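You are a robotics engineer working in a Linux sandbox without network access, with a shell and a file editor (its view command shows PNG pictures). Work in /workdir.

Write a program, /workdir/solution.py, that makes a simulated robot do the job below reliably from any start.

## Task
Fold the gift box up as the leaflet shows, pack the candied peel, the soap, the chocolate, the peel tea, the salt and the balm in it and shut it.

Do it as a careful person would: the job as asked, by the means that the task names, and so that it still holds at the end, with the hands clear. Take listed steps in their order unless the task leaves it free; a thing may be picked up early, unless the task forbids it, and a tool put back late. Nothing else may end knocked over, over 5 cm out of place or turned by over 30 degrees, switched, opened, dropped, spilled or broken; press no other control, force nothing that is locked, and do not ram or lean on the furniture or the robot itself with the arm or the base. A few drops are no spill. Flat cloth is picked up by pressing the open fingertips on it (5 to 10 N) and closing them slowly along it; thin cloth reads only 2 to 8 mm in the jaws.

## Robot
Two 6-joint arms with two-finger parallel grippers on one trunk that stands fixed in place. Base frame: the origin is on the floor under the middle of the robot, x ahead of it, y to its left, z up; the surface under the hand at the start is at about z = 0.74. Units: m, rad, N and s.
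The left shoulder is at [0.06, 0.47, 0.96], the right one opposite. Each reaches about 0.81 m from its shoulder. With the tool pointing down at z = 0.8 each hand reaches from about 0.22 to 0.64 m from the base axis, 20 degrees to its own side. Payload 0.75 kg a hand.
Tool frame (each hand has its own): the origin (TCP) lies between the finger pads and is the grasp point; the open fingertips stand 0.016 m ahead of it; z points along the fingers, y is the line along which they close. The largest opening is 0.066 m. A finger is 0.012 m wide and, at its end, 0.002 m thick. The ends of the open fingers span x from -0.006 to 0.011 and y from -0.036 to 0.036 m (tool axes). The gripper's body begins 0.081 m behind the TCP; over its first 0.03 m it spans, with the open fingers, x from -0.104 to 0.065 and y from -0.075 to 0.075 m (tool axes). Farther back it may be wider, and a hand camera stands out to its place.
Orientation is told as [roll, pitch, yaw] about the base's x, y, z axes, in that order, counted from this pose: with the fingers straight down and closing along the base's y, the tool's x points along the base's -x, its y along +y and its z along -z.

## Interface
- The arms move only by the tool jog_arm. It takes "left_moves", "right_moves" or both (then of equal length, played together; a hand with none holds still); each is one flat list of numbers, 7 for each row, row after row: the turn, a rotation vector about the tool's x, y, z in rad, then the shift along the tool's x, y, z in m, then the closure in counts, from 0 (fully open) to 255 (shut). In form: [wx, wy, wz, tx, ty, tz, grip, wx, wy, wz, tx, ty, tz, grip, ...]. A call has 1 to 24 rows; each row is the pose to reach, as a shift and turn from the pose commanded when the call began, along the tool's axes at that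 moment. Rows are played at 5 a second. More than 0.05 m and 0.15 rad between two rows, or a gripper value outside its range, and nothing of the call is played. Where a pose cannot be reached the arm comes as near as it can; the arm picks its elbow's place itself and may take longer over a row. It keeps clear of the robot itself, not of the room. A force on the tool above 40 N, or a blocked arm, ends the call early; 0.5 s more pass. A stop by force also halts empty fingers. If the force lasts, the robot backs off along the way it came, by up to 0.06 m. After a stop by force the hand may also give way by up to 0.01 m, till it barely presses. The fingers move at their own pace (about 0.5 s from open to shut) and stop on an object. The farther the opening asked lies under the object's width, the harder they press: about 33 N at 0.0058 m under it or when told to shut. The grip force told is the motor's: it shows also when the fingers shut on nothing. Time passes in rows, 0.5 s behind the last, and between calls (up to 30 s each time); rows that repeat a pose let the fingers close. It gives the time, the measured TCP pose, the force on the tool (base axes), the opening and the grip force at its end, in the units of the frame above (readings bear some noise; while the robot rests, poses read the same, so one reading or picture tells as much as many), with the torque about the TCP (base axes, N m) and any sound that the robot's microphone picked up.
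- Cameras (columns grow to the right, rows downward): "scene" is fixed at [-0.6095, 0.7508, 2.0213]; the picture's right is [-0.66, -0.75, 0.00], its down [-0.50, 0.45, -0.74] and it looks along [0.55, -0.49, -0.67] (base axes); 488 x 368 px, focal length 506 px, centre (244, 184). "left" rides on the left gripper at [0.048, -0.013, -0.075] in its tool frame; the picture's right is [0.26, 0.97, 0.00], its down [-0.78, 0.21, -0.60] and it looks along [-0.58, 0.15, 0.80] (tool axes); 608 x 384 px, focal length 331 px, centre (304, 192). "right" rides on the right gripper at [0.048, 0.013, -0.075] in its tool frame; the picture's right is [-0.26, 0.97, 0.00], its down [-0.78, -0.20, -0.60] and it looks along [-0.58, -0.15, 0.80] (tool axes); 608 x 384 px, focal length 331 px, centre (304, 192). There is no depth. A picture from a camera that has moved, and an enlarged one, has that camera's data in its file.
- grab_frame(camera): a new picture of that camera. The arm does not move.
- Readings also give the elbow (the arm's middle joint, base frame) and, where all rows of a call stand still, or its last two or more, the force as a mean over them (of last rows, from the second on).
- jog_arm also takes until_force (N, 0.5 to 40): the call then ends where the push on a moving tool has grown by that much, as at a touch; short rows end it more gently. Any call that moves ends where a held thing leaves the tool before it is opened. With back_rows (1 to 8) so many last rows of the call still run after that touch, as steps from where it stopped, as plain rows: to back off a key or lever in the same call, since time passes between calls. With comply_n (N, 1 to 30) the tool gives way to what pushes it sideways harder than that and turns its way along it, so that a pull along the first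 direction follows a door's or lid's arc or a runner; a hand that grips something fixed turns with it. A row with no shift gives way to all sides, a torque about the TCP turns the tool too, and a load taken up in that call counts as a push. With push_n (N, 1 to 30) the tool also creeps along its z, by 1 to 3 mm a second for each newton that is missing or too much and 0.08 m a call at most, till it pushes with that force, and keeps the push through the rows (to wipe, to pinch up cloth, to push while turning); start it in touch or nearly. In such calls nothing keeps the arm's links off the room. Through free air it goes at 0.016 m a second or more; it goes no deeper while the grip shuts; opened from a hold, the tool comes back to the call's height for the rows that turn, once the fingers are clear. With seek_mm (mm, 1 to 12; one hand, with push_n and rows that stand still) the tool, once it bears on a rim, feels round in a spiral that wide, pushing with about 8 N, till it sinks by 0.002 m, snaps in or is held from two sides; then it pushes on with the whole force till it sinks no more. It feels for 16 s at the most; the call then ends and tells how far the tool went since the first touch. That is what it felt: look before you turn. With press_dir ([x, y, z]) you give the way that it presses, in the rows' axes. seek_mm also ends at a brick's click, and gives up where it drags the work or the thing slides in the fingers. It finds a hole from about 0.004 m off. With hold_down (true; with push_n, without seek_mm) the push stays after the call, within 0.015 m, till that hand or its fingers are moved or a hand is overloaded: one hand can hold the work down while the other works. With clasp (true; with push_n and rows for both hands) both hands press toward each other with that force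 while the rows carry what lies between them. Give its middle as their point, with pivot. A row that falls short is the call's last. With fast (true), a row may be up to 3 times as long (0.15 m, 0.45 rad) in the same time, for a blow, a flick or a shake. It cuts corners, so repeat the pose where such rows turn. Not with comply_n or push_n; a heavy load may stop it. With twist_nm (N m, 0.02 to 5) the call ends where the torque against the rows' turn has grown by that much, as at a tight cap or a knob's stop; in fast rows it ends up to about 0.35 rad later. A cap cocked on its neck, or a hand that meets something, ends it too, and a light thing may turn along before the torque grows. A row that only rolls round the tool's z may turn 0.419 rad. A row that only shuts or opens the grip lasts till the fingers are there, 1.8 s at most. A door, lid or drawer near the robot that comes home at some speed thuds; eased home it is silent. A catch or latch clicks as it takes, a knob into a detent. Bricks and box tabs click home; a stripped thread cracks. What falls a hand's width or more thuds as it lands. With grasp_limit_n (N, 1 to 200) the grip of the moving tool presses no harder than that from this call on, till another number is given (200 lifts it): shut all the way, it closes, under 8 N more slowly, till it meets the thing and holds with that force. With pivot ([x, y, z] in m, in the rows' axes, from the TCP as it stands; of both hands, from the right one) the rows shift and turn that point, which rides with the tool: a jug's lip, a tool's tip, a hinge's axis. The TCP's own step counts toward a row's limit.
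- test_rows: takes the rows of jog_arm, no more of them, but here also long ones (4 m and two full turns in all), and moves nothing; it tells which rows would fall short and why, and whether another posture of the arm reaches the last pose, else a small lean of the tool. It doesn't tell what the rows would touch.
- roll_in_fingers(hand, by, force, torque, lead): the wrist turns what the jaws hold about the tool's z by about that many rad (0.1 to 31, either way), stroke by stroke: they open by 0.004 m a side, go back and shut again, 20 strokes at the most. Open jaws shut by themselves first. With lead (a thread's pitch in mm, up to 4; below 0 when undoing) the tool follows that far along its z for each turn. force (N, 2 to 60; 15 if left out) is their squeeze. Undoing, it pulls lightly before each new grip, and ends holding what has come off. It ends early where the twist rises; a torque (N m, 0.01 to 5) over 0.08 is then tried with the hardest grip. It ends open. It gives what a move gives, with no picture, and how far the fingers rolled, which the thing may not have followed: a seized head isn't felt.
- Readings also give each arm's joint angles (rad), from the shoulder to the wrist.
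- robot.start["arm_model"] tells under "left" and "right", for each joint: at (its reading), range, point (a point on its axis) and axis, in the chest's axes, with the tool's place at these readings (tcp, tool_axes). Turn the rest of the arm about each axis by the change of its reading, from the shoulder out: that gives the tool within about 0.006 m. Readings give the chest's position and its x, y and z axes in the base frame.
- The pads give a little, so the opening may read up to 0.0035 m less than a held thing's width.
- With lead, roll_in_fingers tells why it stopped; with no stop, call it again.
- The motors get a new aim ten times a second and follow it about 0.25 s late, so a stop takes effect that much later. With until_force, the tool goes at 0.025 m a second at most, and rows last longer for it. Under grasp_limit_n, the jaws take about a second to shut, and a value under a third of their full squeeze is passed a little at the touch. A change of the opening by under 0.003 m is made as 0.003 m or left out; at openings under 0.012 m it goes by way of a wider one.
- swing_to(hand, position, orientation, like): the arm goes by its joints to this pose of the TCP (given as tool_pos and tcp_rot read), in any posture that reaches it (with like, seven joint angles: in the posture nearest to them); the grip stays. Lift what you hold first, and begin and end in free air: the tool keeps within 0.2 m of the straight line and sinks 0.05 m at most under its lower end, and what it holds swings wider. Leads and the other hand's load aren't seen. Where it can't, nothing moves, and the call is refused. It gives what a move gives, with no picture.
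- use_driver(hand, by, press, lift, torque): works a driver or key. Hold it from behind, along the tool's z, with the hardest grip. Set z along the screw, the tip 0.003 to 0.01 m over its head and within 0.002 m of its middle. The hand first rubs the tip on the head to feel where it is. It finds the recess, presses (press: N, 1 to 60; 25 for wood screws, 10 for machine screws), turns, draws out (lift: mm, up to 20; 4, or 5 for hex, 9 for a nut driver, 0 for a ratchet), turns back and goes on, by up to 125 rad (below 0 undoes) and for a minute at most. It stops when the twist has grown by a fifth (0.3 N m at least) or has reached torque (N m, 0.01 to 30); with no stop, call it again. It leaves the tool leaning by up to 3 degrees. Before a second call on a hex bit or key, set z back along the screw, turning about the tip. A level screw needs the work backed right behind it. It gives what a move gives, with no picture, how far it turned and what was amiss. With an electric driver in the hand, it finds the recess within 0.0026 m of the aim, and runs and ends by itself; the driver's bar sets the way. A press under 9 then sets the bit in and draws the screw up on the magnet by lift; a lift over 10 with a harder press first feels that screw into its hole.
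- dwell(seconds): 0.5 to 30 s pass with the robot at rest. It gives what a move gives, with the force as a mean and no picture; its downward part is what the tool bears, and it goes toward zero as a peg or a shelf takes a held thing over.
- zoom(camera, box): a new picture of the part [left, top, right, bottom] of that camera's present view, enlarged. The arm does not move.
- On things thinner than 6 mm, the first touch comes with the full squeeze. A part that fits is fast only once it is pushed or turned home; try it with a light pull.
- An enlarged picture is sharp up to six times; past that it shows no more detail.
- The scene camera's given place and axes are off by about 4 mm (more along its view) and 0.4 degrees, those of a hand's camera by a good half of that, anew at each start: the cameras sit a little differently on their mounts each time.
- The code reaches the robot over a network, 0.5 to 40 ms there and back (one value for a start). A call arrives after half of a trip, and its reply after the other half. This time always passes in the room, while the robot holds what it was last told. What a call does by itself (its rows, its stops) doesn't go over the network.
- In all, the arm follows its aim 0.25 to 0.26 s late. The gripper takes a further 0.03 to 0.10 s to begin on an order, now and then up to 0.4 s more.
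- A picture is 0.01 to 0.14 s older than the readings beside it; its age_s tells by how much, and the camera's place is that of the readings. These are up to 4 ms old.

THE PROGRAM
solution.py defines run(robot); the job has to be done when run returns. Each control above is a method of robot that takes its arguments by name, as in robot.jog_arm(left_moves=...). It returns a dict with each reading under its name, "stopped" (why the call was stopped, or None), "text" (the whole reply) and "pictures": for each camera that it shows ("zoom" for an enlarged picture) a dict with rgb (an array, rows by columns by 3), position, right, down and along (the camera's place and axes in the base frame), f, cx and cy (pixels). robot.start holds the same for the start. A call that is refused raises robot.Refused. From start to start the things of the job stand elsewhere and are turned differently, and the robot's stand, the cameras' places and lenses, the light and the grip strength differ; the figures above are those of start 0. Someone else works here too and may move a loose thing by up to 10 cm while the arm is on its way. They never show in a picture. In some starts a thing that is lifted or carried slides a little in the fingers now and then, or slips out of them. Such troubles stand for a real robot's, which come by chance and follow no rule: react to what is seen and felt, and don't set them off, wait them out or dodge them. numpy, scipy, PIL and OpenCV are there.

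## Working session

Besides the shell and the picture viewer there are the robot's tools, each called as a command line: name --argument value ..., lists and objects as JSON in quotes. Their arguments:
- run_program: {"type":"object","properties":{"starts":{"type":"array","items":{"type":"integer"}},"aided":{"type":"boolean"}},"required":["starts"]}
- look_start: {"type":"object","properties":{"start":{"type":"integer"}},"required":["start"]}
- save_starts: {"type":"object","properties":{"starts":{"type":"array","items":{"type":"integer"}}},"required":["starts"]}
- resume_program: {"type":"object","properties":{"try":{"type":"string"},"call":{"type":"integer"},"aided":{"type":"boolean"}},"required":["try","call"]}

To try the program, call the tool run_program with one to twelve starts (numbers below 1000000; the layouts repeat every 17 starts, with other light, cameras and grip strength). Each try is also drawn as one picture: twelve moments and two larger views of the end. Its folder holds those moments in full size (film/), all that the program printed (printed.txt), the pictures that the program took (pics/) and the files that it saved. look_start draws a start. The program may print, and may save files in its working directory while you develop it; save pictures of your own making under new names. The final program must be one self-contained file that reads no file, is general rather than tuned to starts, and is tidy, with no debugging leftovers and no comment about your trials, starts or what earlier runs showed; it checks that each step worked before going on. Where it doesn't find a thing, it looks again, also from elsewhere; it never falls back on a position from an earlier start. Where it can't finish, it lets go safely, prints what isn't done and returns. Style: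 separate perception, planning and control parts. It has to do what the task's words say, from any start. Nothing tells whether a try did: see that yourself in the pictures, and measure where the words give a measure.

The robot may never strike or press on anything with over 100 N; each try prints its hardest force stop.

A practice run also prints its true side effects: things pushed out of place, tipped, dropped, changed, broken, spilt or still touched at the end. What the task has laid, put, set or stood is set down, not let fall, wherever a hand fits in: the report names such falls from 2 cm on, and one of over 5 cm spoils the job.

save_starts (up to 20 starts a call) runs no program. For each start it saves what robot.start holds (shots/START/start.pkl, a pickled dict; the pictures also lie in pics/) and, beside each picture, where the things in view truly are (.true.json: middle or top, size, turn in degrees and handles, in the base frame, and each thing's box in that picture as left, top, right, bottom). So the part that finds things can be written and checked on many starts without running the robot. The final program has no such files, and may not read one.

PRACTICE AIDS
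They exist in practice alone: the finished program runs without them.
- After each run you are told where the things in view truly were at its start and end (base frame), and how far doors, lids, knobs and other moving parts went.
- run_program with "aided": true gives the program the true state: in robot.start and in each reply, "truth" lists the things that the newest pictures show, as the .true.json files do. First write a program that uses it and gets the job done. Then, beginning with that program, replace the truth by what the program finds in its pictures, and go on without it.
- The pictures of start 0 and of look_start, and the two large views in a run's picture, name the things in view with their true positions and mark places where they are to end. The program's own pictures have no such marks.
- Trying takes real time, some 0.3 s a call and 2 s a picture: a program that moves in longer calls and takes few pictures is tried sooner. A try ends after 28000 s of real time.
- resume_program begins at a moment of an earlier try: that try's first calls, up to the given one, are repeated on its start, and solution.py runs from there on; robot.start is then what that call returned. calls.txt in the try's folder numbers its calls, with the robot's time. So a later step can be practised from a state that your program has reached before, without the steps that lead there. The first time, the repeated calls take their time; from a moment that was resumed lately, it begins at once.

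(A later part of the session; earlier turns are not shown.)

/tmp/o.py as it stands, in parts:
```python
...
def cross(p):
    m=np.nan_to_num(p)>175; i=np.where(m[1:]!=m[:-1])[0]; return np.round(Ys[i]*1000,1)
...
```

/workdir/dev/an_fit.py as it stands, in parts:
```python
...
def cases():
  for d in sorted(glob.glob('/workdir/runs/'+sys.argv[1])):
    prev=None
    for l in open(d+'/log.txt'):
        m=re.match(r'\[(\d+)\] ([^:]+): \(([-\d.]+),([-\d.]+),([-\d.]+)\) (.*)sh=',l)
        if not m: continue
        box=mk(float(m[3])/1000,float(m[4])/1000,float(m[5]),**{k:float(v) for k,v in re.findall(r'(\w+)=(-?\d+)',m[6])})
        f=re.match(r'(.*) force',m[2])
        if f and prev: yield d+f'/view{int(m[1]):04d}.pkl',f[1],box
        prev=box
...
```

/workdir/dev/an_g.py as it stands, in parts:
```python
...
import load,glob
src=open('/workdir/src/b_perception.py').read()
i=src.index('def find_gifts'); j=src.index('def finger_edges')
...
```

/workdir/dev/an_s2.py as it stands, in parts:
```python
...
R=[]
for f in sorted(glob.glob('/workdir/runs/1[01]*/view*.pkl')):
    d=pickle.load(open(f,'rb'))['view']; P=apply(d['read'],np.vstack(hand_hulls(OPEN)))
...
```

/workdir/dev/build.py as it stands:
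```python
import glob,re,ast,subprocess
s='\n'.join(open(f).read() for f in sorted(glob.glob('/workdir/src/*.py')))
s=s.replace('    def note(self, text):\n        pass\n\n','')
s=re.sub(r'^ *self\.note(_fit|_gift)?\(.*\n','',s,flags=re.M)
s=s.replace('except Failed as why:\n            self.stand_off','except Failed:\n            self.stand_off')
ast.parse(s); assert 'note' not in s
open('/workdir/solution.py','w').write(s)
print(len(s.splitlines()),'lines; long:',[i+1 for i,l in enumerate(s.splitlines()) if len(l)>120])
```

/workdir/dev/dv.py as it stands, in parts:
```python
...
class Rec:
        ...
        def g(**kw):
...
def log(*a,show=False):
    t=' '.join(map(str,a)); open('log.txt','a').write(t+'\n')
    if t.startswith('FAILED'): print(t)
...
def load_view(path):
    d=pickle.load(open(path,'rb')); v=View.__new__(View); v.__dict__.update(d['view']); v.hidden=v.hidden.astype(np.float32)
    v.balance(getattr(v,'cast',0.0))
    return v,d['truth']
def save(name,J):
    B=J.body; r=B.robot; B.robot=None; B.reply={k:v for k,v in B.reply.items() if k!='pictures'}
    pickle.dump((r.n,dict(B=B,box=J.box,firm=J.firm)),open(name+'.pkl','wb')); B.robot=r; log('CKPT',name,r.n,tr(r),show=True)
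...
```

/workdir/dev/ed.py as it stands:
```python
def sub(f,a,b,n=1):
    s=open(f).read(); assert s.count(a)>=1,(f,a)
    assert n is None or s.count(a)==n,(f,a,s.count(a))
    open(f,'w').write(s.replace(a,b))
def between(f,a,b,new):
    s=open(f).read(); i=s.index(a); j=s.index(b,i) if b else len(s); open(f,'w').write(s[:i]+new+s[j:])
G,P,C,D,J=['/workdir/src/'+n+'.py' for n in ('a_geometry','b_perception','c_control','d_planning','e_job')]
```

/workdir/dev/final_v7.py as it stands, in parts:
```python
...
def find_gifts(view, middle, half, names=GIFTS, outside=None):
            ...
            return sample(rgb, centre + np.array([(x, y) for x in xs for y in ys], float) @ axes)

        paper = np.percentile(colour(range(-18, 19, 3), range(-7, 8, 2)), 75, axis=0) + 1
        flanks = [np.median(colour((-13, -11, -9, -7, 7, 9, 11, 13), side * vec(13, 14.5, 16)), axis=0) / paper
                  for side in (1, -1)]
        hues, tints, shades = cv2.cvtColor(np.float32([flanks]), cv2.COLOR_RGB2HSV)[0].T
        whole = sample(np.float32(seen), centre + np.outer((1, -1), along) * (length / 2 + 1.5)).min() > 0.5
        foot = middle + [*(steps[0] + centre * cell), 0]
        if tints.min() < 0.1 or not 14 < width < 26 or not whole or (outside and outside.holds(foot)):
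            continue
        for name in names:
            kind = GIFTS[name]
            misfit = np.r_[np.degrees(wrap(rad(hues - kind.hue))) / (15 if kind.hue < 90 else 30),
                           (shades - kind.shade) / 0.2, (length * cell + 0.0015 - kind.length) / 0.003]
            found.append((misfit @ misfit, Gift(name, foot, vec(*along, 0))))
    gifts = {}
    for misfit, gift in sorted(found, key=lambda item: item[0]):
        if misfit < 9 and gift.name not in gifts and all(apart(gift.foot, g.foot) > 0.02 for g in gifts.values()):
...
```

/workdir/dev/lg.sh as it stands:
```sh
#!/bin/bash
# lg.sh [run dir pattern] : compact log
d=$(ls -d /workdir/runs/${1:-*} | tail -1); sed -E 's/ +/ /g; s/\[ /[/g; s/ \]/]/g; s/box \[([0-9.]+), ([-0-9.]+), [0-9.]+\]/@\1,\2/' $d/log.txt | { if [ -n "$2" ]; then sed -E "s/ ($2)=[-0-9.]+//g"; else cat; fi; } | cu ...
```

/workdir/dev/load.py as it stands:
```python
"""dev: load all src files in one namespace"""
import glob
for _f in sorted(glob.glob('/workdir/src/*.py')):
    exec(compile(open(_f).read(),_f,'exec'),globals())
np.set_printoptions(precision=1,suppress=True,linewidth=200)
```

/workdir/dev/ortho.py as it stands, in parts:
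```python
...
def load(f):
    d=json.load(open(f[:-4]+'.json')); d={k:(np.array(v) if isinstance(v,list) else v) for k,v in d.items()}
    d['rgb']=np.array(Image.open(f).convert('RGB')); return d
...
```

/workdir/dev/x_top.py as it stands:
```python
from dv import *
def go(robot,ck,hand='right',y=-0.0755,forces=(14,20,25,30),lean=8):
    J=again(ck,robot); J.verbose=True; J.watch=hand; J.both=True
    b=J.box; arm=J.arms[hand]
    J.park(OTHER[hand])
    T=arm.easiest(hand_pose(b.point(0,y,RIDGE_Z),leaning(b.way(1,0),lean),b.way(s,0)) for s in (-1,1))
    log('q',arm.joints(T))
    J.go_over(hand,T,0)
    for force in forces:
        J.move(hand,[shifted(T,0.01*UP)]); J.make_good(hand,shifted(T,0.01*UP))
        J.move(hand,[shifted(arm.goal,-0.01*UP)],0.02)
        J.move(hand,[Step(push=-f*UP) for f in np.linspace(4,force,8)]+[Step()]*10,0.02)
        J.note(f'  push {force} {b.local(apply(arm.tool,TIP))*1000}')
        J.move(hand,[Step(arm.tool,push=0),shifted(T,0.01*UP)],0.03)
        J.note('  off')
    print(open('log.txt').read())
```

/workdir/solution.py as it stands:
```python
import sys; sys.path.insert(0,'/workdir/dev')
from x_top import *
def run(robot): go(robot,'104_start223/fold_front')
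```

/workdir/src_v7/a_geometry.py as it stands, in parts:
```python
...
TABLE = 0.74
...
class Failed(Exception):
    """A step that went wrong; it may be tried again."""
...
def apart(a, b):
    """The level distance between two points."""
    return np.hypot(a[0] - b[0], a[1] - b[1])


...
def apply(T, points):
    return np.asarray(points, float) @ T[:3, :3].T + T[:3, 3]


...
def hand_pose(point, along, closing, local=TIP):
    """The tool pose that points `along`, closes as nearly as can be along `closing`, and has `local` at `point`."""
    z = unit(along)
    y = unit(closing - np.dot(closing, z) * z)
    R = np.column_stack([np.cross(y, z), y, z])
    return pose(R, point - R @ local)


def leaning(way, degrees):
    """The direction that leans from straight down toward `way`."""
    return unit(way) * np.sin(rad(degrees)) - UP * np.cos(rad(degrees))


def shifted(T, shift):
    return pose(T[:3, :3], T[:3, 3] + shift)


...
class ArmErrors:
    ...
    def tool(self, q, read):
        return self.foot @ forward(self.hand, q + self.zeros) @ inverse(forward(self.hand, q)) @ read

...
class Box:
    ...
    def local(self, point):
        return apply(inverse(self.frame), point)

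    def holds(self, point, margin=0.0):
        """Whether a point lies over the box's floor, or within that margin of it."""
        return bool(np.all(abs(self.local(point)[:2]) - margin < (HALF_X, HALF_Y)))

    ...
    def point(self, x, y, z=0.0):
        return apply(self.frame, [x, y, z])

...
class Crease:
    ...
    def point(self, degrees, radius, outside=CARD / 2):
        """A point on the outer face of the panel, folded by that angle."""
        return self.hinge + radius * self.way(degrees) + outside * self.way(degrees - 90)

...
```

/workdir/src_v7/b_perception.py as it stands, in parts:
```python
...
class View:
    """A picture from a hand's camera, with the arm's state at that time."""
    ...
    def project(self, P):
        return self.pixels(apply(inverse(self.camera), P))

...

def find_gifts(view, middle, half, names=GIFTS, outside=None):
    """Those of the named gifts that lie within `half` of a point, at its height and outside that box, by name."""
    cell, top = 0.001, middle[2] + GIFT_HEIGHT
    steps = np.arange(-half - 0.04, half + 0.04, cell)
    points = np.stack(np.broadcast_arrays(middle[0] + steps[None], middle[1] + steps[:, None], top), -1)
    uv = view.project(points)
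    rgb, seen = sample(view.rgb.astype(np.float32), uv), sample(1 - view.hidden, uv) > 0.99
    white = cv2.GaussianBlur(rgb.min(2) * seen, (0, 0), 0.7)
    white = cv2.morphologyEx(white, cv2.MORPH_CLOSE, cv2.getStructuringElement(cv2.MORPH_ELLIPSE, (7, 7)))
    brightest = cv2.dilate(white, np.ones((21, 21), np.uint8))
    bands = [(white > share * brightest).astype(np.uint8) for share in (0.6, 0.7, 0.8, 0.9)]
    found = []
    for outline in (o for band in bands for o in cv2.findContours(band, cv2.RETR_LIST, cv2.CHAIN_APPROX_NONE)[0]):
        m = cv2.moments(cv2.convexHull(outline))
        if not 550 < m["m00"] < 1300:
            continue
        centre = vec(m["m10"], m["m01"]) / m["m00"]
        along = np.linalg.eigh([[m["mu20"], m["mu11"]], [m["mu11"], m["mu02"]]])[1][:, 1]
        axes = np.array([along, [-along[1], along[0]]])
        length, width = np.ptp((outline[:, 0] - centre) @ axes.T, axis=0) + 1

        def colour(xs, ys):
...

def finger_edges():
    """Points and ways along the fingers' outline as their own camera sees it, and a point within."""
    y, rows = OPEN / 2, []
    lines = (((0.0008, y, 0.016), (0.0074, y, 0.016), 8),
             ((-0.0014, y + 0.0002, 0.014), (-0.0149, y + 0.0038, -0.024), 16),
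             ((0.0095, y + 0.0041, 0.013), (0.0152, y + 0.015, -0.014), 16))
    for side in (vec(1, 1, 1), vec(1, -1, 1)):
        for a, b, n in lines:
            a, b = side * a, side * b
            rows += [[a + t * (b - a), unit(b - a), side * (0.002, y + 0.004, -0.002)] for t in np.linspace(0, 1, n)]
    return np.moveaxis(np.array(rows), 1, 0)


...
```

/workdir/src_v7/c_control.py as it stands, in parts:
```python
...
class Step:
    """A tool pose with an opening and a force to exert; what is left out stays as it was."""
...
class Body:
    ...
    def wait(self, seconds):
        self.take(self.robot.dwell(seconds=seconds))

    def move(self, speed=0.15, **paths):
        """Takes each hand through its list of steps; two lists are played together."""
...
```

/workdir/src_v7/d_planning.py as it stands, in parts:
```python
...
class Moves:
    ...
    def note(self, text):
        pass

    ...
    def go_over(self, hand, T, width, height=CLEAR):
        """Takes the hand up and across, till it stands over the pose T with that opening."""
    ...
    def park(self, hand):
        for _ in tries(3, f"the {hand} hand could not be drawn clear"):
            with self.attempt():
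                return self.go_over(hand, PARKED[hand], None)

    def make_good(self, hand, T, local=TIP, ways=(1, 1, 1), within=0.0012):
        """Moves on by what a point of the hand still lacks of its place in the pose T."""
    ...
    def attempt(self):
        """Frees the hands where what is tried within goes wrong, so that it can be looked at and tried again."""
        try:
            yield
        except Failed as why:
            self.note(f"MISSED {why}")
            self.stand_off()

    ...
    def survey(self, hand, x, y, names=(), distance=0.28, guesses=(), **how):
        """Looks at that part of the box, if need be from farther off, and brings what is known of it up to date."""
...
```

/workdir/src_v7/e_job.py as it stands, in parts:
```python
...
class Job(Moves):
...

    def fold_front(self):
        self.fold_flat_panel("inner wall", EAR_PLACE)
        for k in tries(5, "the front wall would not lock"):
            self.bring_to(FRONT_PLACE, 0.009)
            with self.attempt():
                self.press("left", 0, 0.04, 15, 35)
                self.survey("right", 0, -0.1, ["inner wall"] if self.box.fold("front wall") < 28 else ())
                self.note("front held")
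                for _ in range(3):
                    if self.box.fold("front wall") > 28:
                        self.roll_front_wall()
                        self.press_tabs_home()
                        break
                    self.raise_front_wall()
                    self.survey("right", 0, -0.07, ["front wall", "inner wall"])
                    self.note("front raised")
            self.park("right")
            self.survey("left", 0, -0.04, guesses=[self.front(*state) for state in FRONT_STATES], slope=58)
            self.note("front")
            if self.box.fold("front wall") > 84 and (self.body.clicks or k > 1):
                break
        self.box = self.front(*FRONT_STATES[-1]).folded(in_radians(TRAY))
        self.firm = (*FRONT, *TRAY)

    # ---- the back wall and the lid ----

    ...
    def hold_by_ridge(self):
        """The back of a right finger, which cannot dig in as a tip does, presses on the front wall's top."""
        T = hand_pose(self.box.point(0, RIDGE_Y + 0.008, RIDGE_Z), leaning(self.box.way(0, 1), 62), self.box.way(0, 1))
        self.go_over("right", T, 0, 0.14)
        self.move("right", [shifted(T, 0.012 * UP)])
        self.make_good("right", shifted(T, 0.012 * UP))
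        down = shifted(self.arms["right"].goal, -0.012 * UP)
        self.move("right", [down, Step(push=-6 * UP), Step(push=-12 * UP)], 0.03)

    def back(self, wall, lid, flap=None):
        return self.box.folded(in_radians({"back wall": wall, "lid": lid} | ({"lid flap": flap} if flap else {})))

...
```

resume_program --try "104_start223" --call 464 --aided true

```text
start 223: the program ran to its end; ended at 852 s after 45 calls; force stops 0; side effects: none; picture: runs/115_start223/film.png
truly, at the start (base frame, m): gift box middle [0.44, 0.025, 0.741], turned -17.0 degrees; candied peel middle [0.309, -0.199, 0.749], turned -111.0 degrees; gift box inside top [0.44, 0.027, 0.743], turned -17.0 degrees; soap middle [0.463, -0.271, 0.749], turned -102.0 degrees; chocolate middle [0.562, -0.198, 0.748], turned -105.0 degrees; peel tea middle [0.315, -0.298, 0.749], turned -112.0 degrees; salt middle [0.437, -0.386, 0.749], turned -81.0 degrees; balm middle [0.535, -0.369, 0.748], turned -60.0 degrees; gift box left side middle [0.321, 0.061, 0.741], turned to 0.0 degrees (shut 90.0, open 0.0); gift box left front ear middle [0.29, -0.042, 0.741], turned to -0.0 degrees (shut 90.0, open 0.0); gift box front wall middle [0.409, -0.079, 0.741], turned to -0.0 degrees (shut 90.0, open 0.0); gift box wall top middle [0.4, -0.109, 0.741], turned to -0.0 degrees (shut 90.0, open 0.0); gift box left back ear middle [0.352, 0.164, 0.741], turned to 0.0 degrees (shut 90.0, open 0.0); gift box inner wall middle [0.391, -0.138, 0.741], turned to -0.0 degrees (shut 90.0, open 0.0); gift box back wall middle [0.471, 0.13, 0.741], turned to -0.0 degrees (shut 90.0, open 0.0); gift box right side middle [0.559, -0.01, 0.741], turned to 0.0 degrees (shut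 90.0, open 0.0)
truly, at the end (base frame, m): gift box middle [0.367, 0.027, 0.742], turned 0.0 degrees; gift box inside top [0.367, 0.028, 0.743], turned 0.0 degrees; soap middle [0.463, -0.271, 0.749], turned -102.0 degrees; chocolate middle [0.562, -0.198, 0.748], turned -105.0 degrees; peel tea middle [0.315, -0.298, 0.749], turned -112.0 degrees; salt middle [0.437, -0.386, 0.749], turned -81.0 degrees; balm middle [0.535, -0.369, 0.748], turned -60.0 degrees; gift box wall top middle [0.367, -0.052, 0.797], turned to 84.3 degrees (shut 90.0, open 0.0); gift box inner wall middle [0.367, -0.048, 0.77], turned to 94.9 degrees (shut 90.0, open 0.0); gift box front wall middle [0.367, -0.055, 0.769], turned to 89.5 degrees (shut 90.0, open 0.0); gift box left side middle [0.27, 0.027, 0.769], turned to 88.9 degrees (shut 90.0, open 0.0); gift box right side middle [0.464, 0.027, 0.769], turned to 88.9 degrees (shut 90.0, open 0.0); gift box right back ear middle [0.435, 0.106, 0.77], turned to 87.4 degrees (shut 90.0, open 0.0); gift box back wall middle [0.367, 0.136, 0.742], turned to -0.1 degrees (shut 90.0, open 0.0); gift box lid flap middle [0.367, 0.339, 0.742], turned to 0.0 degrees (shut 90.0, open 0.0); gift box lid middle [0.367, 0.24, 0.741], turned to 0.1 degrees (shut 90.0, open 0.0)
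truly, parts that move: gift box left side turns from 90 (shut) to 0 (open) degrees: 0 at the start, 0 to 146.9 on the way, 88.9 at the end; gift box left front ear turns from 90 (shut) to 0 (open) degrees: -0 at the start, -25.5 to 155.4 on the way, 89.6 at the end; gift box front wall turns from 90 (shut) to 0 (open) degrees: -0 at the start, -2.7 to 90.6 on the way, 89.5 at the end; gift box wall top turns from 90 (shut) to 0 (open) degrees: -0 at the start, -0.2 to 84.9 on the way, 84.3 at the end; gift box left back ear turns from 90 (shut) to 0 (open) degrees: 0 at the start, -25.8 to 155.6 on the way, 87.1 at the end; gift box inner wall turns from 90 (shut) to 0 (open) degrees: -0 at the start, -0 to 130.3 on the way, 94.9 at the end; gift box back wall turns from 90 (shut) to 0 (open) degrees: -0 at the start, -0.4 to 0.6 on the way, -0.1 at the end; gift box right side turns from 90 (shut) to 0 (open) degrees: 0 at the start, 0 to 150.4 on the way, 88.9 at the end
q [ 1.   0.7  1.3 -0.1  1.  -0.5]
[472]   push 14 [  0.4 -74.5  58.9]: R w=0.0 sq=3 F=18 e=[ 0.3  1.  -0.6] | box [0.368, 0.029, 0.742] y0 t0 RS=88.9 LS=88.8 RBE=87.4 LBE=87.1 RFE=89.6 LFE=89.6 FW=89.6 WT=78.9 IW=100.2
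[476]   off: R w=0.0 sq=3 F=4 e=[-1.1  1.2  0.1] | box [0.368, 0.029, 0.742] y0 t0 RS=88.8 LS=88.8 RBE=87.4 FW=89.6 WT=78.9 IW=100.2
[484]   push 20 [  0.3 -77.   58.8]: R w=0.0 sq=3 F=25 e=[-0.7  0.6  0.2] | box [0.368, 0.029, 0.742] y0 t0 RS=88.8 LS=88.8 RBE=87.4 FW=89.6 WT=79 IW=100.2
[488]   off: R w=0.0 sq=3 F=5 e=[ 1.2 -0.3 -0.6] | box [0.368, 0.029, 0.742] y0 t0 RS=88.8 LS=88.8 RBE=87.4 FW=89.6 WT=79 IW=100.2
[495]   push 25 [  0.2 -75.   58.6]: R w=0.0 sq=4 F=27 e=[ 1.2 -0.1 -0.9] | box [0.368, 0.029, 0.742] y0 t0 RS=88.8 LS=88.8 RBE=87.4 FW=89.6 WT=80.4 IW=98.8
[499]   off: R w=0.0 sq=3 F=5 e=[-0.3  0.2 -0.6] | box [0.368, 0.028, 0.742] y0 t0 RS=88.8 LS=88.8 RBE=87.4 FW=89.6 WT=80.4 IW=98.7
[505]   push 30 [ -0.7 -73.9  58.2]: R w=0.0 sq=3 F=32 e=[-0.7  1.5 -1.2] | box [0.368, 0.028, 0.742] y0 t0 RS=88.9 LS=88.9 RBE=87.4 FW=89.5 WT=84.9 IW=95.2
[509]   off: R w=0.0 sq=3 F=5 e=[-0.8  0.7  0.2] | box [0.367, 0.027, 0.742] y0 t0 RS=88.9 LS=88.9 RBE=87.4 FW=89.5 WT=84.3 IW=94.9
```

```bash
cd /workdir && python3 - <<'E'
s=open('dev/x_top.py').read()
s=s.replace("""        J.move(hand,[Step(arm.tool,push=0)""","""        J.body.wait(5.0); J.note('  waited')
        J.move(hand,[Step(arm.tool,push=0)""").replace("print(open('log.txt').read())","print(re.sub(r' (RS|LS|RBE|LBE|RFE|LFE)=[\\d.]+','',open('log.txt').read()))")
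open('dev/x_top.py','w').write(s)
E
sed -i "s#fold_front')#fold_front',forces=(30,30,32,34,36))#" solution.py
```

```text
(no output)
```

resume_program --try "104_start223" --call 464 --aided true

```text
start 223: the program crashed; ended at 883 s after 70 calls; force stops 1, the hardest at 40 N; side effects: gift box roll is still touched; picture: runs/116_start223/film.png
truly, at the start (base frame, m): gift box middle [0.44, 0.025, 0.741], turned -17.0 degrees; candied peel middle [0.309, -0.199, 0.749], turned -111.0 degrees; gift box inside top [0.44, 0.027, 0.743], turned -17.0 degrees; soap middle [0.463, -0.271, 0.749], turned -102.0 degrees; chocolate middle [0.562, -0.198, 0.748], turned -105.0 degrees; peel tea middle [0.315, -0.298, 0.749], turned -112.0 degrees; salt middle [0.437, -0.386, 0.749], turned -81.0 degrees; balm middle [0.535, -0.369, 0.748], turned -60.0 degrees; gift box left side middle [0.321, 0.061, 0.741], turned to 0.0 degrees (shut 90.0, open 0.0); gift box left front ear middle [0.29, -0.042, 0.741], turned to -0.0 degrees (shut 90.0, open 0.0); gift box front wall middle [0.409, -0.079, 0.741], turned to -0.0 degrees (shut 90.0, open 0.0); gift box wall top middle [0.4, -0.109, 0.741], turned to -0.0 degrees (shut 90.0, open 0.0); gift box left back ear middle [0.352, 0.164, 0.741], turned to 0.0 degrees (shut 90.0, open 0.0); gift box inner wall middle [0.391, -0.138, 0.741], turned to -0.0 degrees (shut 90.0, open 0.0); gift box back wall middle [0.471, 0.13, 0.741], turned to -0.0 degrees (shut 90.0, open 0.0); gift box right side middle [0.559, -0.01, 0.741], turned to 0.0 degrees (shut 90.0, open 0.0)
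truly, at the end (base frame, m): gift box middle [0.367, 0.028, 0.742], turned 0.0 degrees; gift box inside top [0.367, 0.03, 0.743], turned 0.0 degrees; soap middle [0.463, -0.271, 0.749], turned -102.0 degrees; chocolate middle [0.562, -0.198, 0.748], turned -105.0 degrees; peel tea middle [0.315, -0.298, 0.749], turned -112.0 degrees; salt middle [0.437, -0.386, 0.749], turned -81.0 degrees; balm middle [0.535, -0.369, 0.748], turned -60.0 degrees; gift box wall top middle [0.368, -0.05, 0.797], turned to 89.1 degrees (shut 90.0, open 0.0); gift box inner wall middle [0.367, -0.047, 0.77], turned to 90.2 degrees (shut 90.0, open 0.0); gift box front wall middle [0.368, -0.054, 0.769], turned to 89.5 degrees (shut 90.0, open 0.0); gift box left side middle [0.27, 0.028, 0.769], turned to 89.2 degrees (shut 90.0, open 0.0); gift box right side middle [0.464, 0.028, 0.769], turned to 89.2 degrees (shut 90.0, open 0.0); gift box right back ear middle [0.435, 0.108, 0.769], turned to 87.4 degrees (shut 90.0, open 0.0); gift box back wall middle [0.367, 0.137, 0.742], turned to -0.1 degrees (shut 90.0, open 0.0); gift box lid flap middle [0.367, 0.341, 0.742], turned to 0.0 degrees (shut 90.0, open 0.0); gift box lid middle [0.367, 0.241, 0.741], turned to 0.1 degrees (shut 90.0, open 0.0)
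truly, parts that move: gift box left side turns from 90 (shut) to 0 (open) degrees: 0 at the start, 0 to 89.2 on the way, 89.2 at the end; gift box left front ear turns from 90 (shut) to 0 (open) degrees: -0 at the start, -0 to -0 on the way, -0 at the end; gift box front wall turns from 90 (shut) to 0 (open) degrees: -0 at the start, -0 to 90.4 on the way, 89.5 at the end; gift box wall top turns from 90 (shut) to 0 (open) degrees: -0 at the start, -0 to 90.4 on the way, 89.1 at the end; gift box left back ear turns from 90 (shut) to 0 (open) degrees: 0 at the start, 0 to 87.1 on the way, 87.1 at the end; gift box inner wall turns from 90 (shut) to 0 (open) degrees: -0 at the start, -0 to 100.2 on the way, 90.2 at the end; gift box back wall turns from 90 (shut) to 0 (open) degrees: -0 at the start, -0.5 to -0 on the way, -0.1 at the end; gift box right side turns from 90 (shut) to 0 (open) degrees: 0 at the start, 0 to 89.2 on the way, 89.2 at the end
Traceback (most recent call last):
  File "solution.py", line 3, in run
    def run(robot): go(robot,'104_start223/fold_front',forces=(30,30,32,34,36))
                    ~~^^^^^^^^^^^^^^^^^^^^^^^^^^^^^^^^^^^^^^^^^^^^^^^^^^^^^^^^^
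  File "/workdir/dev/x_top.py", line 12, in go
    J.move(hand,[Step(push=-f*UP) for f in np.linspace(4,force,8)]+[Step()]*10,0.02)
    ~~~~~~^^^^^^^^^^^^^^^^^^^^^^^^^^^^^^^^^^^^^^^^^^^^^^^^^^^^^^^^^^^^^^^^^^^^^^^^^^
  File "/workdir/src/d_planning.py", line 66, in move
    raise Failed(f"the {hand} hand met something")
load.Failed: the right hand met something
```

```bash
cd /workdir && dev/lg.sh 116_start223 'RS|LS|RBE|LBE|RFE|LFE'
```

```text
q [1. 0.7 1.3 -0.1 1. -0.5]
[472] push 30 [-0.4 -73.9 58.2]: R w=0.0 sq=3 F=31 e=[-0.5 1.5 -1.3] | @0.368,0.029 y0 t0 FW=89.6 WT=85.5 IW=94.9
[476] waited: R w=0.0 sq=3 F=31 e=[-0.6 1.5 -1.5] | @0.368,0.029 y0 t0 FW=89.5 WT=88 IW=92.5
[480] off: R w=0.0 sq=3 F=5 e=[-2. 1.8 -0.2] | @0.368,0.028 y0 t0 FW=89.5 WT=86.8 IW=92.4
[490] push 30 [-0.5 -75.9 57.6]: R w=0.0 sq=3 F=37 e=[0.2 0.4 1.] | @0.368,0.029 y0 t0 FW=90.4 WT=89 IW=91.3
[494] waited: R w=0.0 sq=3 F=36 e=[0.2 0.4 1.] | @0.368,0.029 y0 t0 FW=90.4 WT=89 IW=91.3
[498] off: R w=0.0 sq=3 F=4 e=[0.1 0.7 0.3] | @0.368,0.029 y0 t0 FW=89.5 WT=87.8 IW=91.4
[504] push 32 [-0.6 -75. 57.6]: R w=0.0 sq=3 F=32 e=[-0.6 0.5 -1.9] | @0.368,0.029 y0 t0 FW=89.5 WT=90.1 IW=90.3
[508] waited: R w=0.0 sq=3 F=34 e=[-0.9 0. -1.9] | @0.368,0.029 y0 t0 FW=89.5 WT=90.3 IW=90.2
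[512] off: R w=0.0 sq=3 F=5 e=[-0.6 0.5 -0.6] | @0.368,0.028 y0 t0 FW=89.5 WT=89 IW=90.2
[518] push 34 [-0.7 -75. 57.8]: R w=0.0 sq=3 F=37 e=[-0.7 0.4 -1.7] | @0.367,0.028 y0 t0 FW=89.5 WT=90.3 IW=90.2
[522] waited: R w=0.0 sq=3 F=37 e=[-0.7 0.4 -1.7] | @0.367,0.028 y0 t0 FW=89.5 WT=90.4 IW=90.1
[526] off: R w=0.0 sq=3 F=5 e=[-0.4 1.5 -0.4] | @0.367,0.028 y0 t0 FW=89.5 WT=89.1 IW=90.2
 STOP 533 stopped in row 10 (right hand): the force on the tool passed its limit at 40 N (the readin
```

```bash
cd /workdir/dev && python3 an_g3.py '1[01]*' > /tmp/g_before.txt; cat > e_tmp.py <<'E'
from ed import *
sub(J,'''    def fold_front(self):
''','''    def bear_on_ridge(self, T):
        """The shut right fingers come down on the front wall's top in that pose, and go on pressing lightly."""
        self.go_over("right", T, 0, 0.14)
        self.move("right", [shifted(T, 0.012 * UP)])
        self.make_good("right", shifted(T, 0.012 * UP))
        down = shifted(self.arms["right"].goal, -0.012 * UP)
        self.move("right", [down, Step(push=-6 * UP), Step(push=-12 * UP)], 0.03)

    def press_inner_edge(self, force):
        right, along = self.arms["right"], self.box.way(1, 0)
        T = hand_pose(self.box.point(0, RIDGE_Y + 0.001, RIDGE_Z), leaning(along, 8), -along)
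        self.bear_on_ridge(T)
        self.note(f"  on top {self.box.local(apply(right.tool, TIP)) * 1000}")
        if right.tool[2, 3] < T[2, 3] - 0.005:
            raise Failed("the fingers missed the wall's top")
        self.move("right", [Step(push=-push * UP) for push in np.linspace(15, force, 6)], 0.02)
        self.body.wait(14.0)
        self.note(f"  levelled {self.box.local(apply(right.tool, TIP)) * 1000}")
        self.move("right", [Step(right.tool, push=0), shifted(T, 0.012 * UP)], 0.03)

    def level_wall_top(self):
        """The tabs take before the wall's top is quite level, so its inner edge is pressed down the rest of the way."""
        self.park("left")
        for force in (30, 27, 24):
            with self.attempt():
                self.press_inner_edge(force)
                break
            self.survey("right", 0, 0, distance=0.33)
        self.park("right")

    def fold_front(self):
''')
sub(J,'''        self.firm = (*FRONT, *TRAY)
''','''        self.firm = (*FRONT, *TRAY)
        self.level_wall_top()
''')
between(J,'''        self.go_over("right", T, 0, 0.14)
        self.move("right", [shifted(T, 0.012 * UP)])
        self.make_good("right", shifted(T, 0.012 * UP))
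        down = shifted(self.arms["right"].goal, -0.012 * UP)
        self.move("right", [down, Step(push=-6 * UP), Step(push=-12 * UP)], 0.03)

    def back(''','    def back(','''        self.bear_on_ridge(T)

''')
sub(P,'''    white = cv2.GaussianBlur(rgb.min(2) * seen, (0, 0), 0.7)
    white = cv2.morphologyEx(white, cv2.MORPH_CLOSE, cv2.getStructuringElement(cv2.MORPH_ELLIPSE, (7, 7)))
    brightest = cv2.dilate(white, np.ones((21, 21), np.uint8))
    bands = [(white > share * brightest).astype(np.uint8) for share in (0.6, 0.7, 0.8, 0.9)]
    found = []
    for outline in (o for band in bands for o in cv2.findContours(band, cv2.RETR_LIST, cv2.CHAIN_APPROX_NONE)[0]):
''','''    found = []
    for outline in white_patches(rgb.min(2) * seen):
''')
sub(P,'''def find_gifts(''','''def white_patches(whiteness):
    """Outlines of the patches that are whiter than what lies round them, with coarse or only fine print filled in."""
    soft = cv2.GaussianBlur(whiteness, (0, 0), 0.7)
    for size in (7, 3):
        white = cv2.morphologyEx(soft, cv2.MORPH_CLOSE, cv2.getStructuringElement(cv2.MORPH_ELLIPSE, (size, size)))
        brightest = cv2.dilate(white, np.ones((21, 21), np.uint8))
        for share in (0.6, 0.7, 0.8, 0.9):
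            yield from cv2.findContours(np.uint8(white > share * brightest), cv2.RETR_LIST, cv2.CHAIN_APPROX_NONE)[0]


def find_gifts(''')
E
python3 e_tmp.py && python3 an_g3.py '1[01]*' > /tmp/g_after.txt; cut -c1-250 /tmp/g_before.txt; cut -c1-250 /tmp/g_after.txt; cat > an_s4.py <<'E'
from dv import *
for d in pickle.load(open('/tmp/v509.pkl','rb')):
    v=View.__new__(View); v.__dict__.update(d); print(list(find_gifts(v,vec(0.359,-0.022,TABLE+CARD),0.11)))
E
python3 an_s4.py
```

```text
candied peel {'ok': 142, 'miss': 2, 'wrong': 0} ['m105_start214/view0993', 'm105_start214/view1013']
soap {'ok': 185, 'miss': 4, 'wrong': 0} ['m104_start222/view0829', 'm105_start214/view0893', 'm105_start214/view0957', 'm108_start222/view0829']
chocolate {'ok': 189, 'miss': 7, 'wrong': 1} ['m104_start215/view0870', 'w104_start221/view1024', 'm106_start214/view1072', 'm107_start214/view1065', 'm107_start214/view1077', 'm107_start214/view1080', 'm107_start214/view1089', 'm107_start214/view109
peel tea {'ok': 132, 'miss': 0, 'wrong': 0} []
salt {'ok': 141, 'miss': 3, 'wrong': 0} ['m104_start221/view0997', 'm104_start221/view1015', 'm104_start221/view1048']
balm {'ok': 84, 'miss': 0, 'wrong': 0} []
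candied peel {'ok': 144, 'miss': 0, 'wrong': 0} []
soap {'ok': 185, 'miss': 4, 'wrong': 0} ['m104_start222/view0829', 'm105_start214/view0893', 'm105_start214/view0957', 'm108_start222/view0829']
chocolate {'ok': 189, 'miss': 7, 'wrong': 1} ['m104_start215/view0870', 'w104_start221/view1024', 'm106_start214/view1072', 'm107_start214/view1065', 'm107_start214/view1077', 'm107_start214/view1080', 'm107_start214/view1089', 'm107_start214/view109
peel tea {'ok': 132, 'miss': 0, 'wrong': 0} []
salt {'ok': 144, 'miss': 0, 'wrong': 0} []
balm {'ok': 84, 'miss': 0, 'wrong': 1} ['w113_start404/view1034']
['salt', 'peel tea', 'chocolate', 'soap', 'candied peel']
['salt', 'peel tea', 'chocolate', 'soap', 'candied peel', 'balm']
['salt', 'peel tea', 'chocolate', 'soap', 'balm', 'candied peel']
['salt', 'peel tea', 'chocolate', 'candied peel', 'soap', 'balm']
```

```bash
cd /workdir/dev && cat > an_s5.py <<'E'
from dv import *
import glob,load
from multiprocessing import Pool
for f,n in (('113_start404/view1034','balm'),('104_start221/view1024','chocolate')):
    v,t=load_view(f'/workdir/runs/{f}.pkl'); g=find_gifts(v,vec(0.45,-0.22,TABLE+0.001),0.3)[n]; print(g.foot*1000,[(x['name'],x['centre']) for x in t if x['name'] in GIFTS])
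    im=v.rgb.copy(); cv2.circle(im,tuple(int(a) for a in v.project(g.foot+GIFT_HEIGHT*UP)),30,(0,255,0),1); Image.fromarray(im).save(f'/tmp/w_{n}.png')
src=open('/workdir/src/b_perception.py').read(); i=src.index('def white_patches'); j=src.index('def finger_edges'); ns=dict(load.__dict__); exec(src[i:j].replace('(7, 3)','(7,)'),ns)
def cases():
    for d in sorted(glob.glob('/workdir/runs/1[01]*')+glob.glob('/workdir/runs/09*')):
        if os.path.exists(d+'/log.txt'):
            for m in re.finditer(r'^\[(\d+)\] glance (.*) far=\[ *([-\d.]+) +([-\d.]+)',open(d+'/log.txt').read(),flags=re.M): yield d+f'/view{int(m[1]):04d}.pkl',m[2],vec(float(m[3])/1000,float(m[4])/1000,TABLE)
def one(c):
    if not os.path.exists(c[0]): return None
    v,t=load_view(c[0]); a=ns['find_gifts'](v,c[2],0.02,[c[1]]).get(c[1]); b=find_gifts(v,c[2],0.02,[c[1]]).get(c[1])
    if a and b: return apart(a.foot,b.foot)*1000,np.degrees(np.arcsin(abs(np.cross(a.along,b.along)[2]))),c[0][14:],c[1]
    if a or b: print(c[0],c[1],a,b,[x['centre'] for x in t if x['name']==c[1]])
cv2.setNumThreads(1)
R=[r for r in map(one,cases()) if r]
print(len(R),sorted(R,reverse=True)[:4],sorted(R,key=lambda r:-r[1])[:4])
E
python3 an_s5.py; cd ..; python3 dev/mont.py 2 1.0 /tmp/w_balm.png /tmp/w_chocolate.png
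```

```text
[410.1 -42.8 741. ] [('candied peel', [0.417, -0.045, 0.752]), ('soap', [0.437, -0.241, 0.749]), ('chocolate', [0.509, -0.238, 0.748]), ('peel tea', [0.384, -0.36, 0.749]), ('salt', [0.473, -0.399, 0.749]), ('balm', [0.543, -0.327, 0.748])]
[ 203.9 -299.8  741. ] [('candied peel', [0.419, -0.044, 0.752]), ('soap', [0.307, -0.04, 0.752]), ('chocolate', [0.363, 0.017, 0.751]), ('peel tea', [0.42, 0.012, 0.752]), ('salt', [0.31, 0.016, 0.752]), ('balm', [0.502, -0.364, 0.748])]
221 [(np.float64(0.19410254640947602), np.float64(0.13743733301502806), '104_start222/view0882.pkl', 'chocolate'), (np.float64(0.05266862861662814), np.float64(0.3449515066487459), '095_start206/view1189.pkl', 'balm'), (np.float64(0.015355946019665312), np.float64(0.0015410417879217425), '104_start216/view0829.pkl', 'candied peel'), (np.float64(0.0), np.float64(0.0), '113_start407/view1092.pkl', 'balm')] [(np.float64(0.05266862861662814), np.float64(0.3449515066487459), '095_start206/view1189.pkl', 'balm'), (np.float64(0.19410254640947602), np.float64(0.13743733301502806), '104_start222/view0882.pkl', 'chocolate'), (np.float64(0.015355946019665312), np.float64(0.0015410417879217425), '104_start216/view0829.pkl', 'candied peel'), (np.float64(0.0), np.float64(0.0), '093_start200/view0813.pkl', 'candied peel')]
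```

View /workdir/m.png

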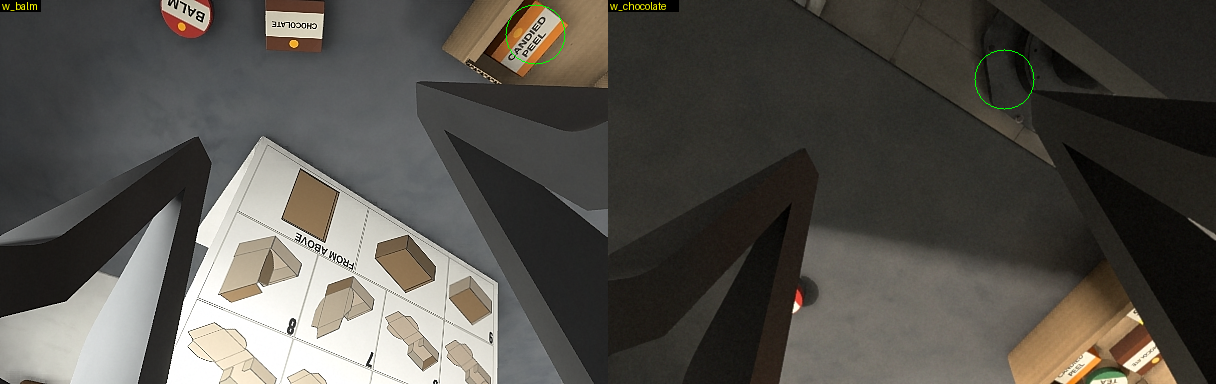

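```bash
cd /workdir/dev && grep -n "^TABLE" ../src/a_geometry.py && cat > e_tmp.py <<'E'
from ed import *
import re
s=open(G).read(); m=re.search(r'^TABLE = (.*)$',s,flags=re.M); sub(G,m[0]+'\n',f'TABLE, TABLE_EDGE = {m[1]}, 0.24\n')
sub(P,'''        if tints.min() < 0.1 or not 14 < width < 26 or not whole or (outside and outside.holds(foot)):
''','''        elsewhere = foot[0] < TABLE_EDGE or (outside and outside.holds(foot))
        if tints.min() < 0.1 or not 14 < width < 26 or not whole or elsewhere:
''')
E
python3 e_tmp.py && python3 an_g3.py '1[01]*' | cut -c1-60; cd .. && python3 dev/build.py && python3 -c "import solution" && grep -n "^TABLE" solution.py && sed -n '/def bear_on_ridge/,/def back(/p' solution.py && cp -r src src_v8 && cp solution.py dev/final_v8.py
```

```text
22:TABLE = 0.74
candied peel {'ok': 144, 'miss': 0, 'wrong': 0} []
soap {'ok': 185, 'miss': 4, 'wrong': 0} ['m104_start222/view
chocolate {'ok': 189, 'miss': 7, 'wrong': 0} ['m104_start215
peel tea {'ok': 132, 'miss': 0, 'wrong': 0} []
salt {'ok': 144, 'miss': 0, 'wrong': 0} []
balm {'ok': 84, 'miss': 0, 'wrong': 1} ['w113_start404/view1
2049 lines; long: []
22:TABLE, TABLE_EDGE = 0.74, 0.24
    def bear_on_ridge(self, T):
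        """The shut right fingers come down on the front wall's top in that pose, and go on pressing lightly."""
        self.go_over("right", T, 0, 0.14)
        self.move("right", [shifted(T, 0.012 * UP)])
        self.make_good("right", shifted(T, 0.012 * UP))
        down = shifted(self.arms["right"].goal, -0.012 * UP)
        self.move("right", [down, Step(push=-6 * UP), Step(push=-12 * UP)], 0.03)

    def press_inner_edge(self, force):
        right, along = self.arms["right"], self.box.way(1, 0)
        T = hand_pose(self.box.point(0, RIDGE_Y + 0.001, RIDGE_Z), leaning(along, 8), -along)
        self.bear_on_ridge(T)
        if right.tool[2, 3] < T[2, 3] - 0.005:
            raise Failed("the fingers missed the wall's top")
        self.move("right", [Step(push=-push * UP) for push in np.linspace(15, force, 6)], 0.02)
        self.body.wait(14.0)
        self.move("right", [Step(right.tool, push=0), shifted(T, 0.012 * UP)], 0.03)

    def level_wall_top(self):
        """The tabs take before the wall's top is quite level, so its inner edge is pressed down the rest of the way."""
        self.park("left")
        for force in (30, 27, 24):
            with self.attempt():
                self.press_inner_edge(force)
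                break
            self.survey("right", 0, 0, distance=0.33)
        self.park("right")

    def fold_front(self):
        self.fold_flat_panel("inner wall", EAR_PLACE)
        for k in tries(5, "the front wall would not lock"):
            self.bring_to(FRONT_PLACE, 0.009)
            with self.attempt():
                self.press("left", 0, 0.04, 15, 35)
                self.survey("right", 0, -0.1, ["inner wall"] if self.box.fold("front wall") < 28 else ())
                for _ in range(3):
                    if self.box.fold("front wall") > 28:
                        self.roll_front_wall()
                        self.press_tabs_home()
                        break
                    self.raise_front_wall()
                    self.survey("right", 0, -0.07, ["front wall", "inner wall"])
            self.park("right")
            self.survey("left", 0, -0.04, guesses=[self.front(*state) for state in FRONT_STATES], slope=58)
            if self.box.fold("front wall") > 84 and (self.body.clicks or k > 1):
                break
        self.box = self.front(*FRONT_STATES[-1]).folded(in_radians(TRAY))
        self.firm = (*FRONT, *TRAY)
        self.level_wall_top()

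    # ---- the back wall and the lid ----

    def crease_lid(self):
        """Creases the lid's wings and its flap while the lid still lies on the table."""
        for name in ("left lid wing", "right lid wing", "lid flap"):
            self.bring_to(LID_PLACE, 0.016, 5)
            self.fold_flat_panel(name, LID_PLACE)

    def hold_by_ridge(self):
        """The back of a right finger, which cannot dig in as a tip does, presses on the front wall's top."""
        T = hand_pose(self.box.point(0, RIDGE_Y + 0.008, RIDGE_Z), leaning(self.box.way(0, 1), 62), self.box.way(0, 1))
        self.bear_on_ridge(T)

    def back(self, wall, lid, flap=None):
```

```bash
cd /workdir && cmp solution.py dev/final_v8.py && echo same && wc solution.py && python3 dev/unused.py | tail -30 && python3 -c "import solution; print('ok')"
```

```text
same
 2049 11867 98976 solution.py
unused top run
default never used pose p
default never overridden in_front near
default never overridden _rim_points step
default never used box_mask camera
default never overridden fit_camera reaches
default never overridden likely_cameras count
default never used within_room ahead
default never overridden hide near
default never overridden take depth
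default never overridden take width
default never overridden let_go depth
default never overridden square_side end
default never overridden fold_ear end
default never overridden tilt_lid_over end
default never overridden tuck_flap peak
ok
```

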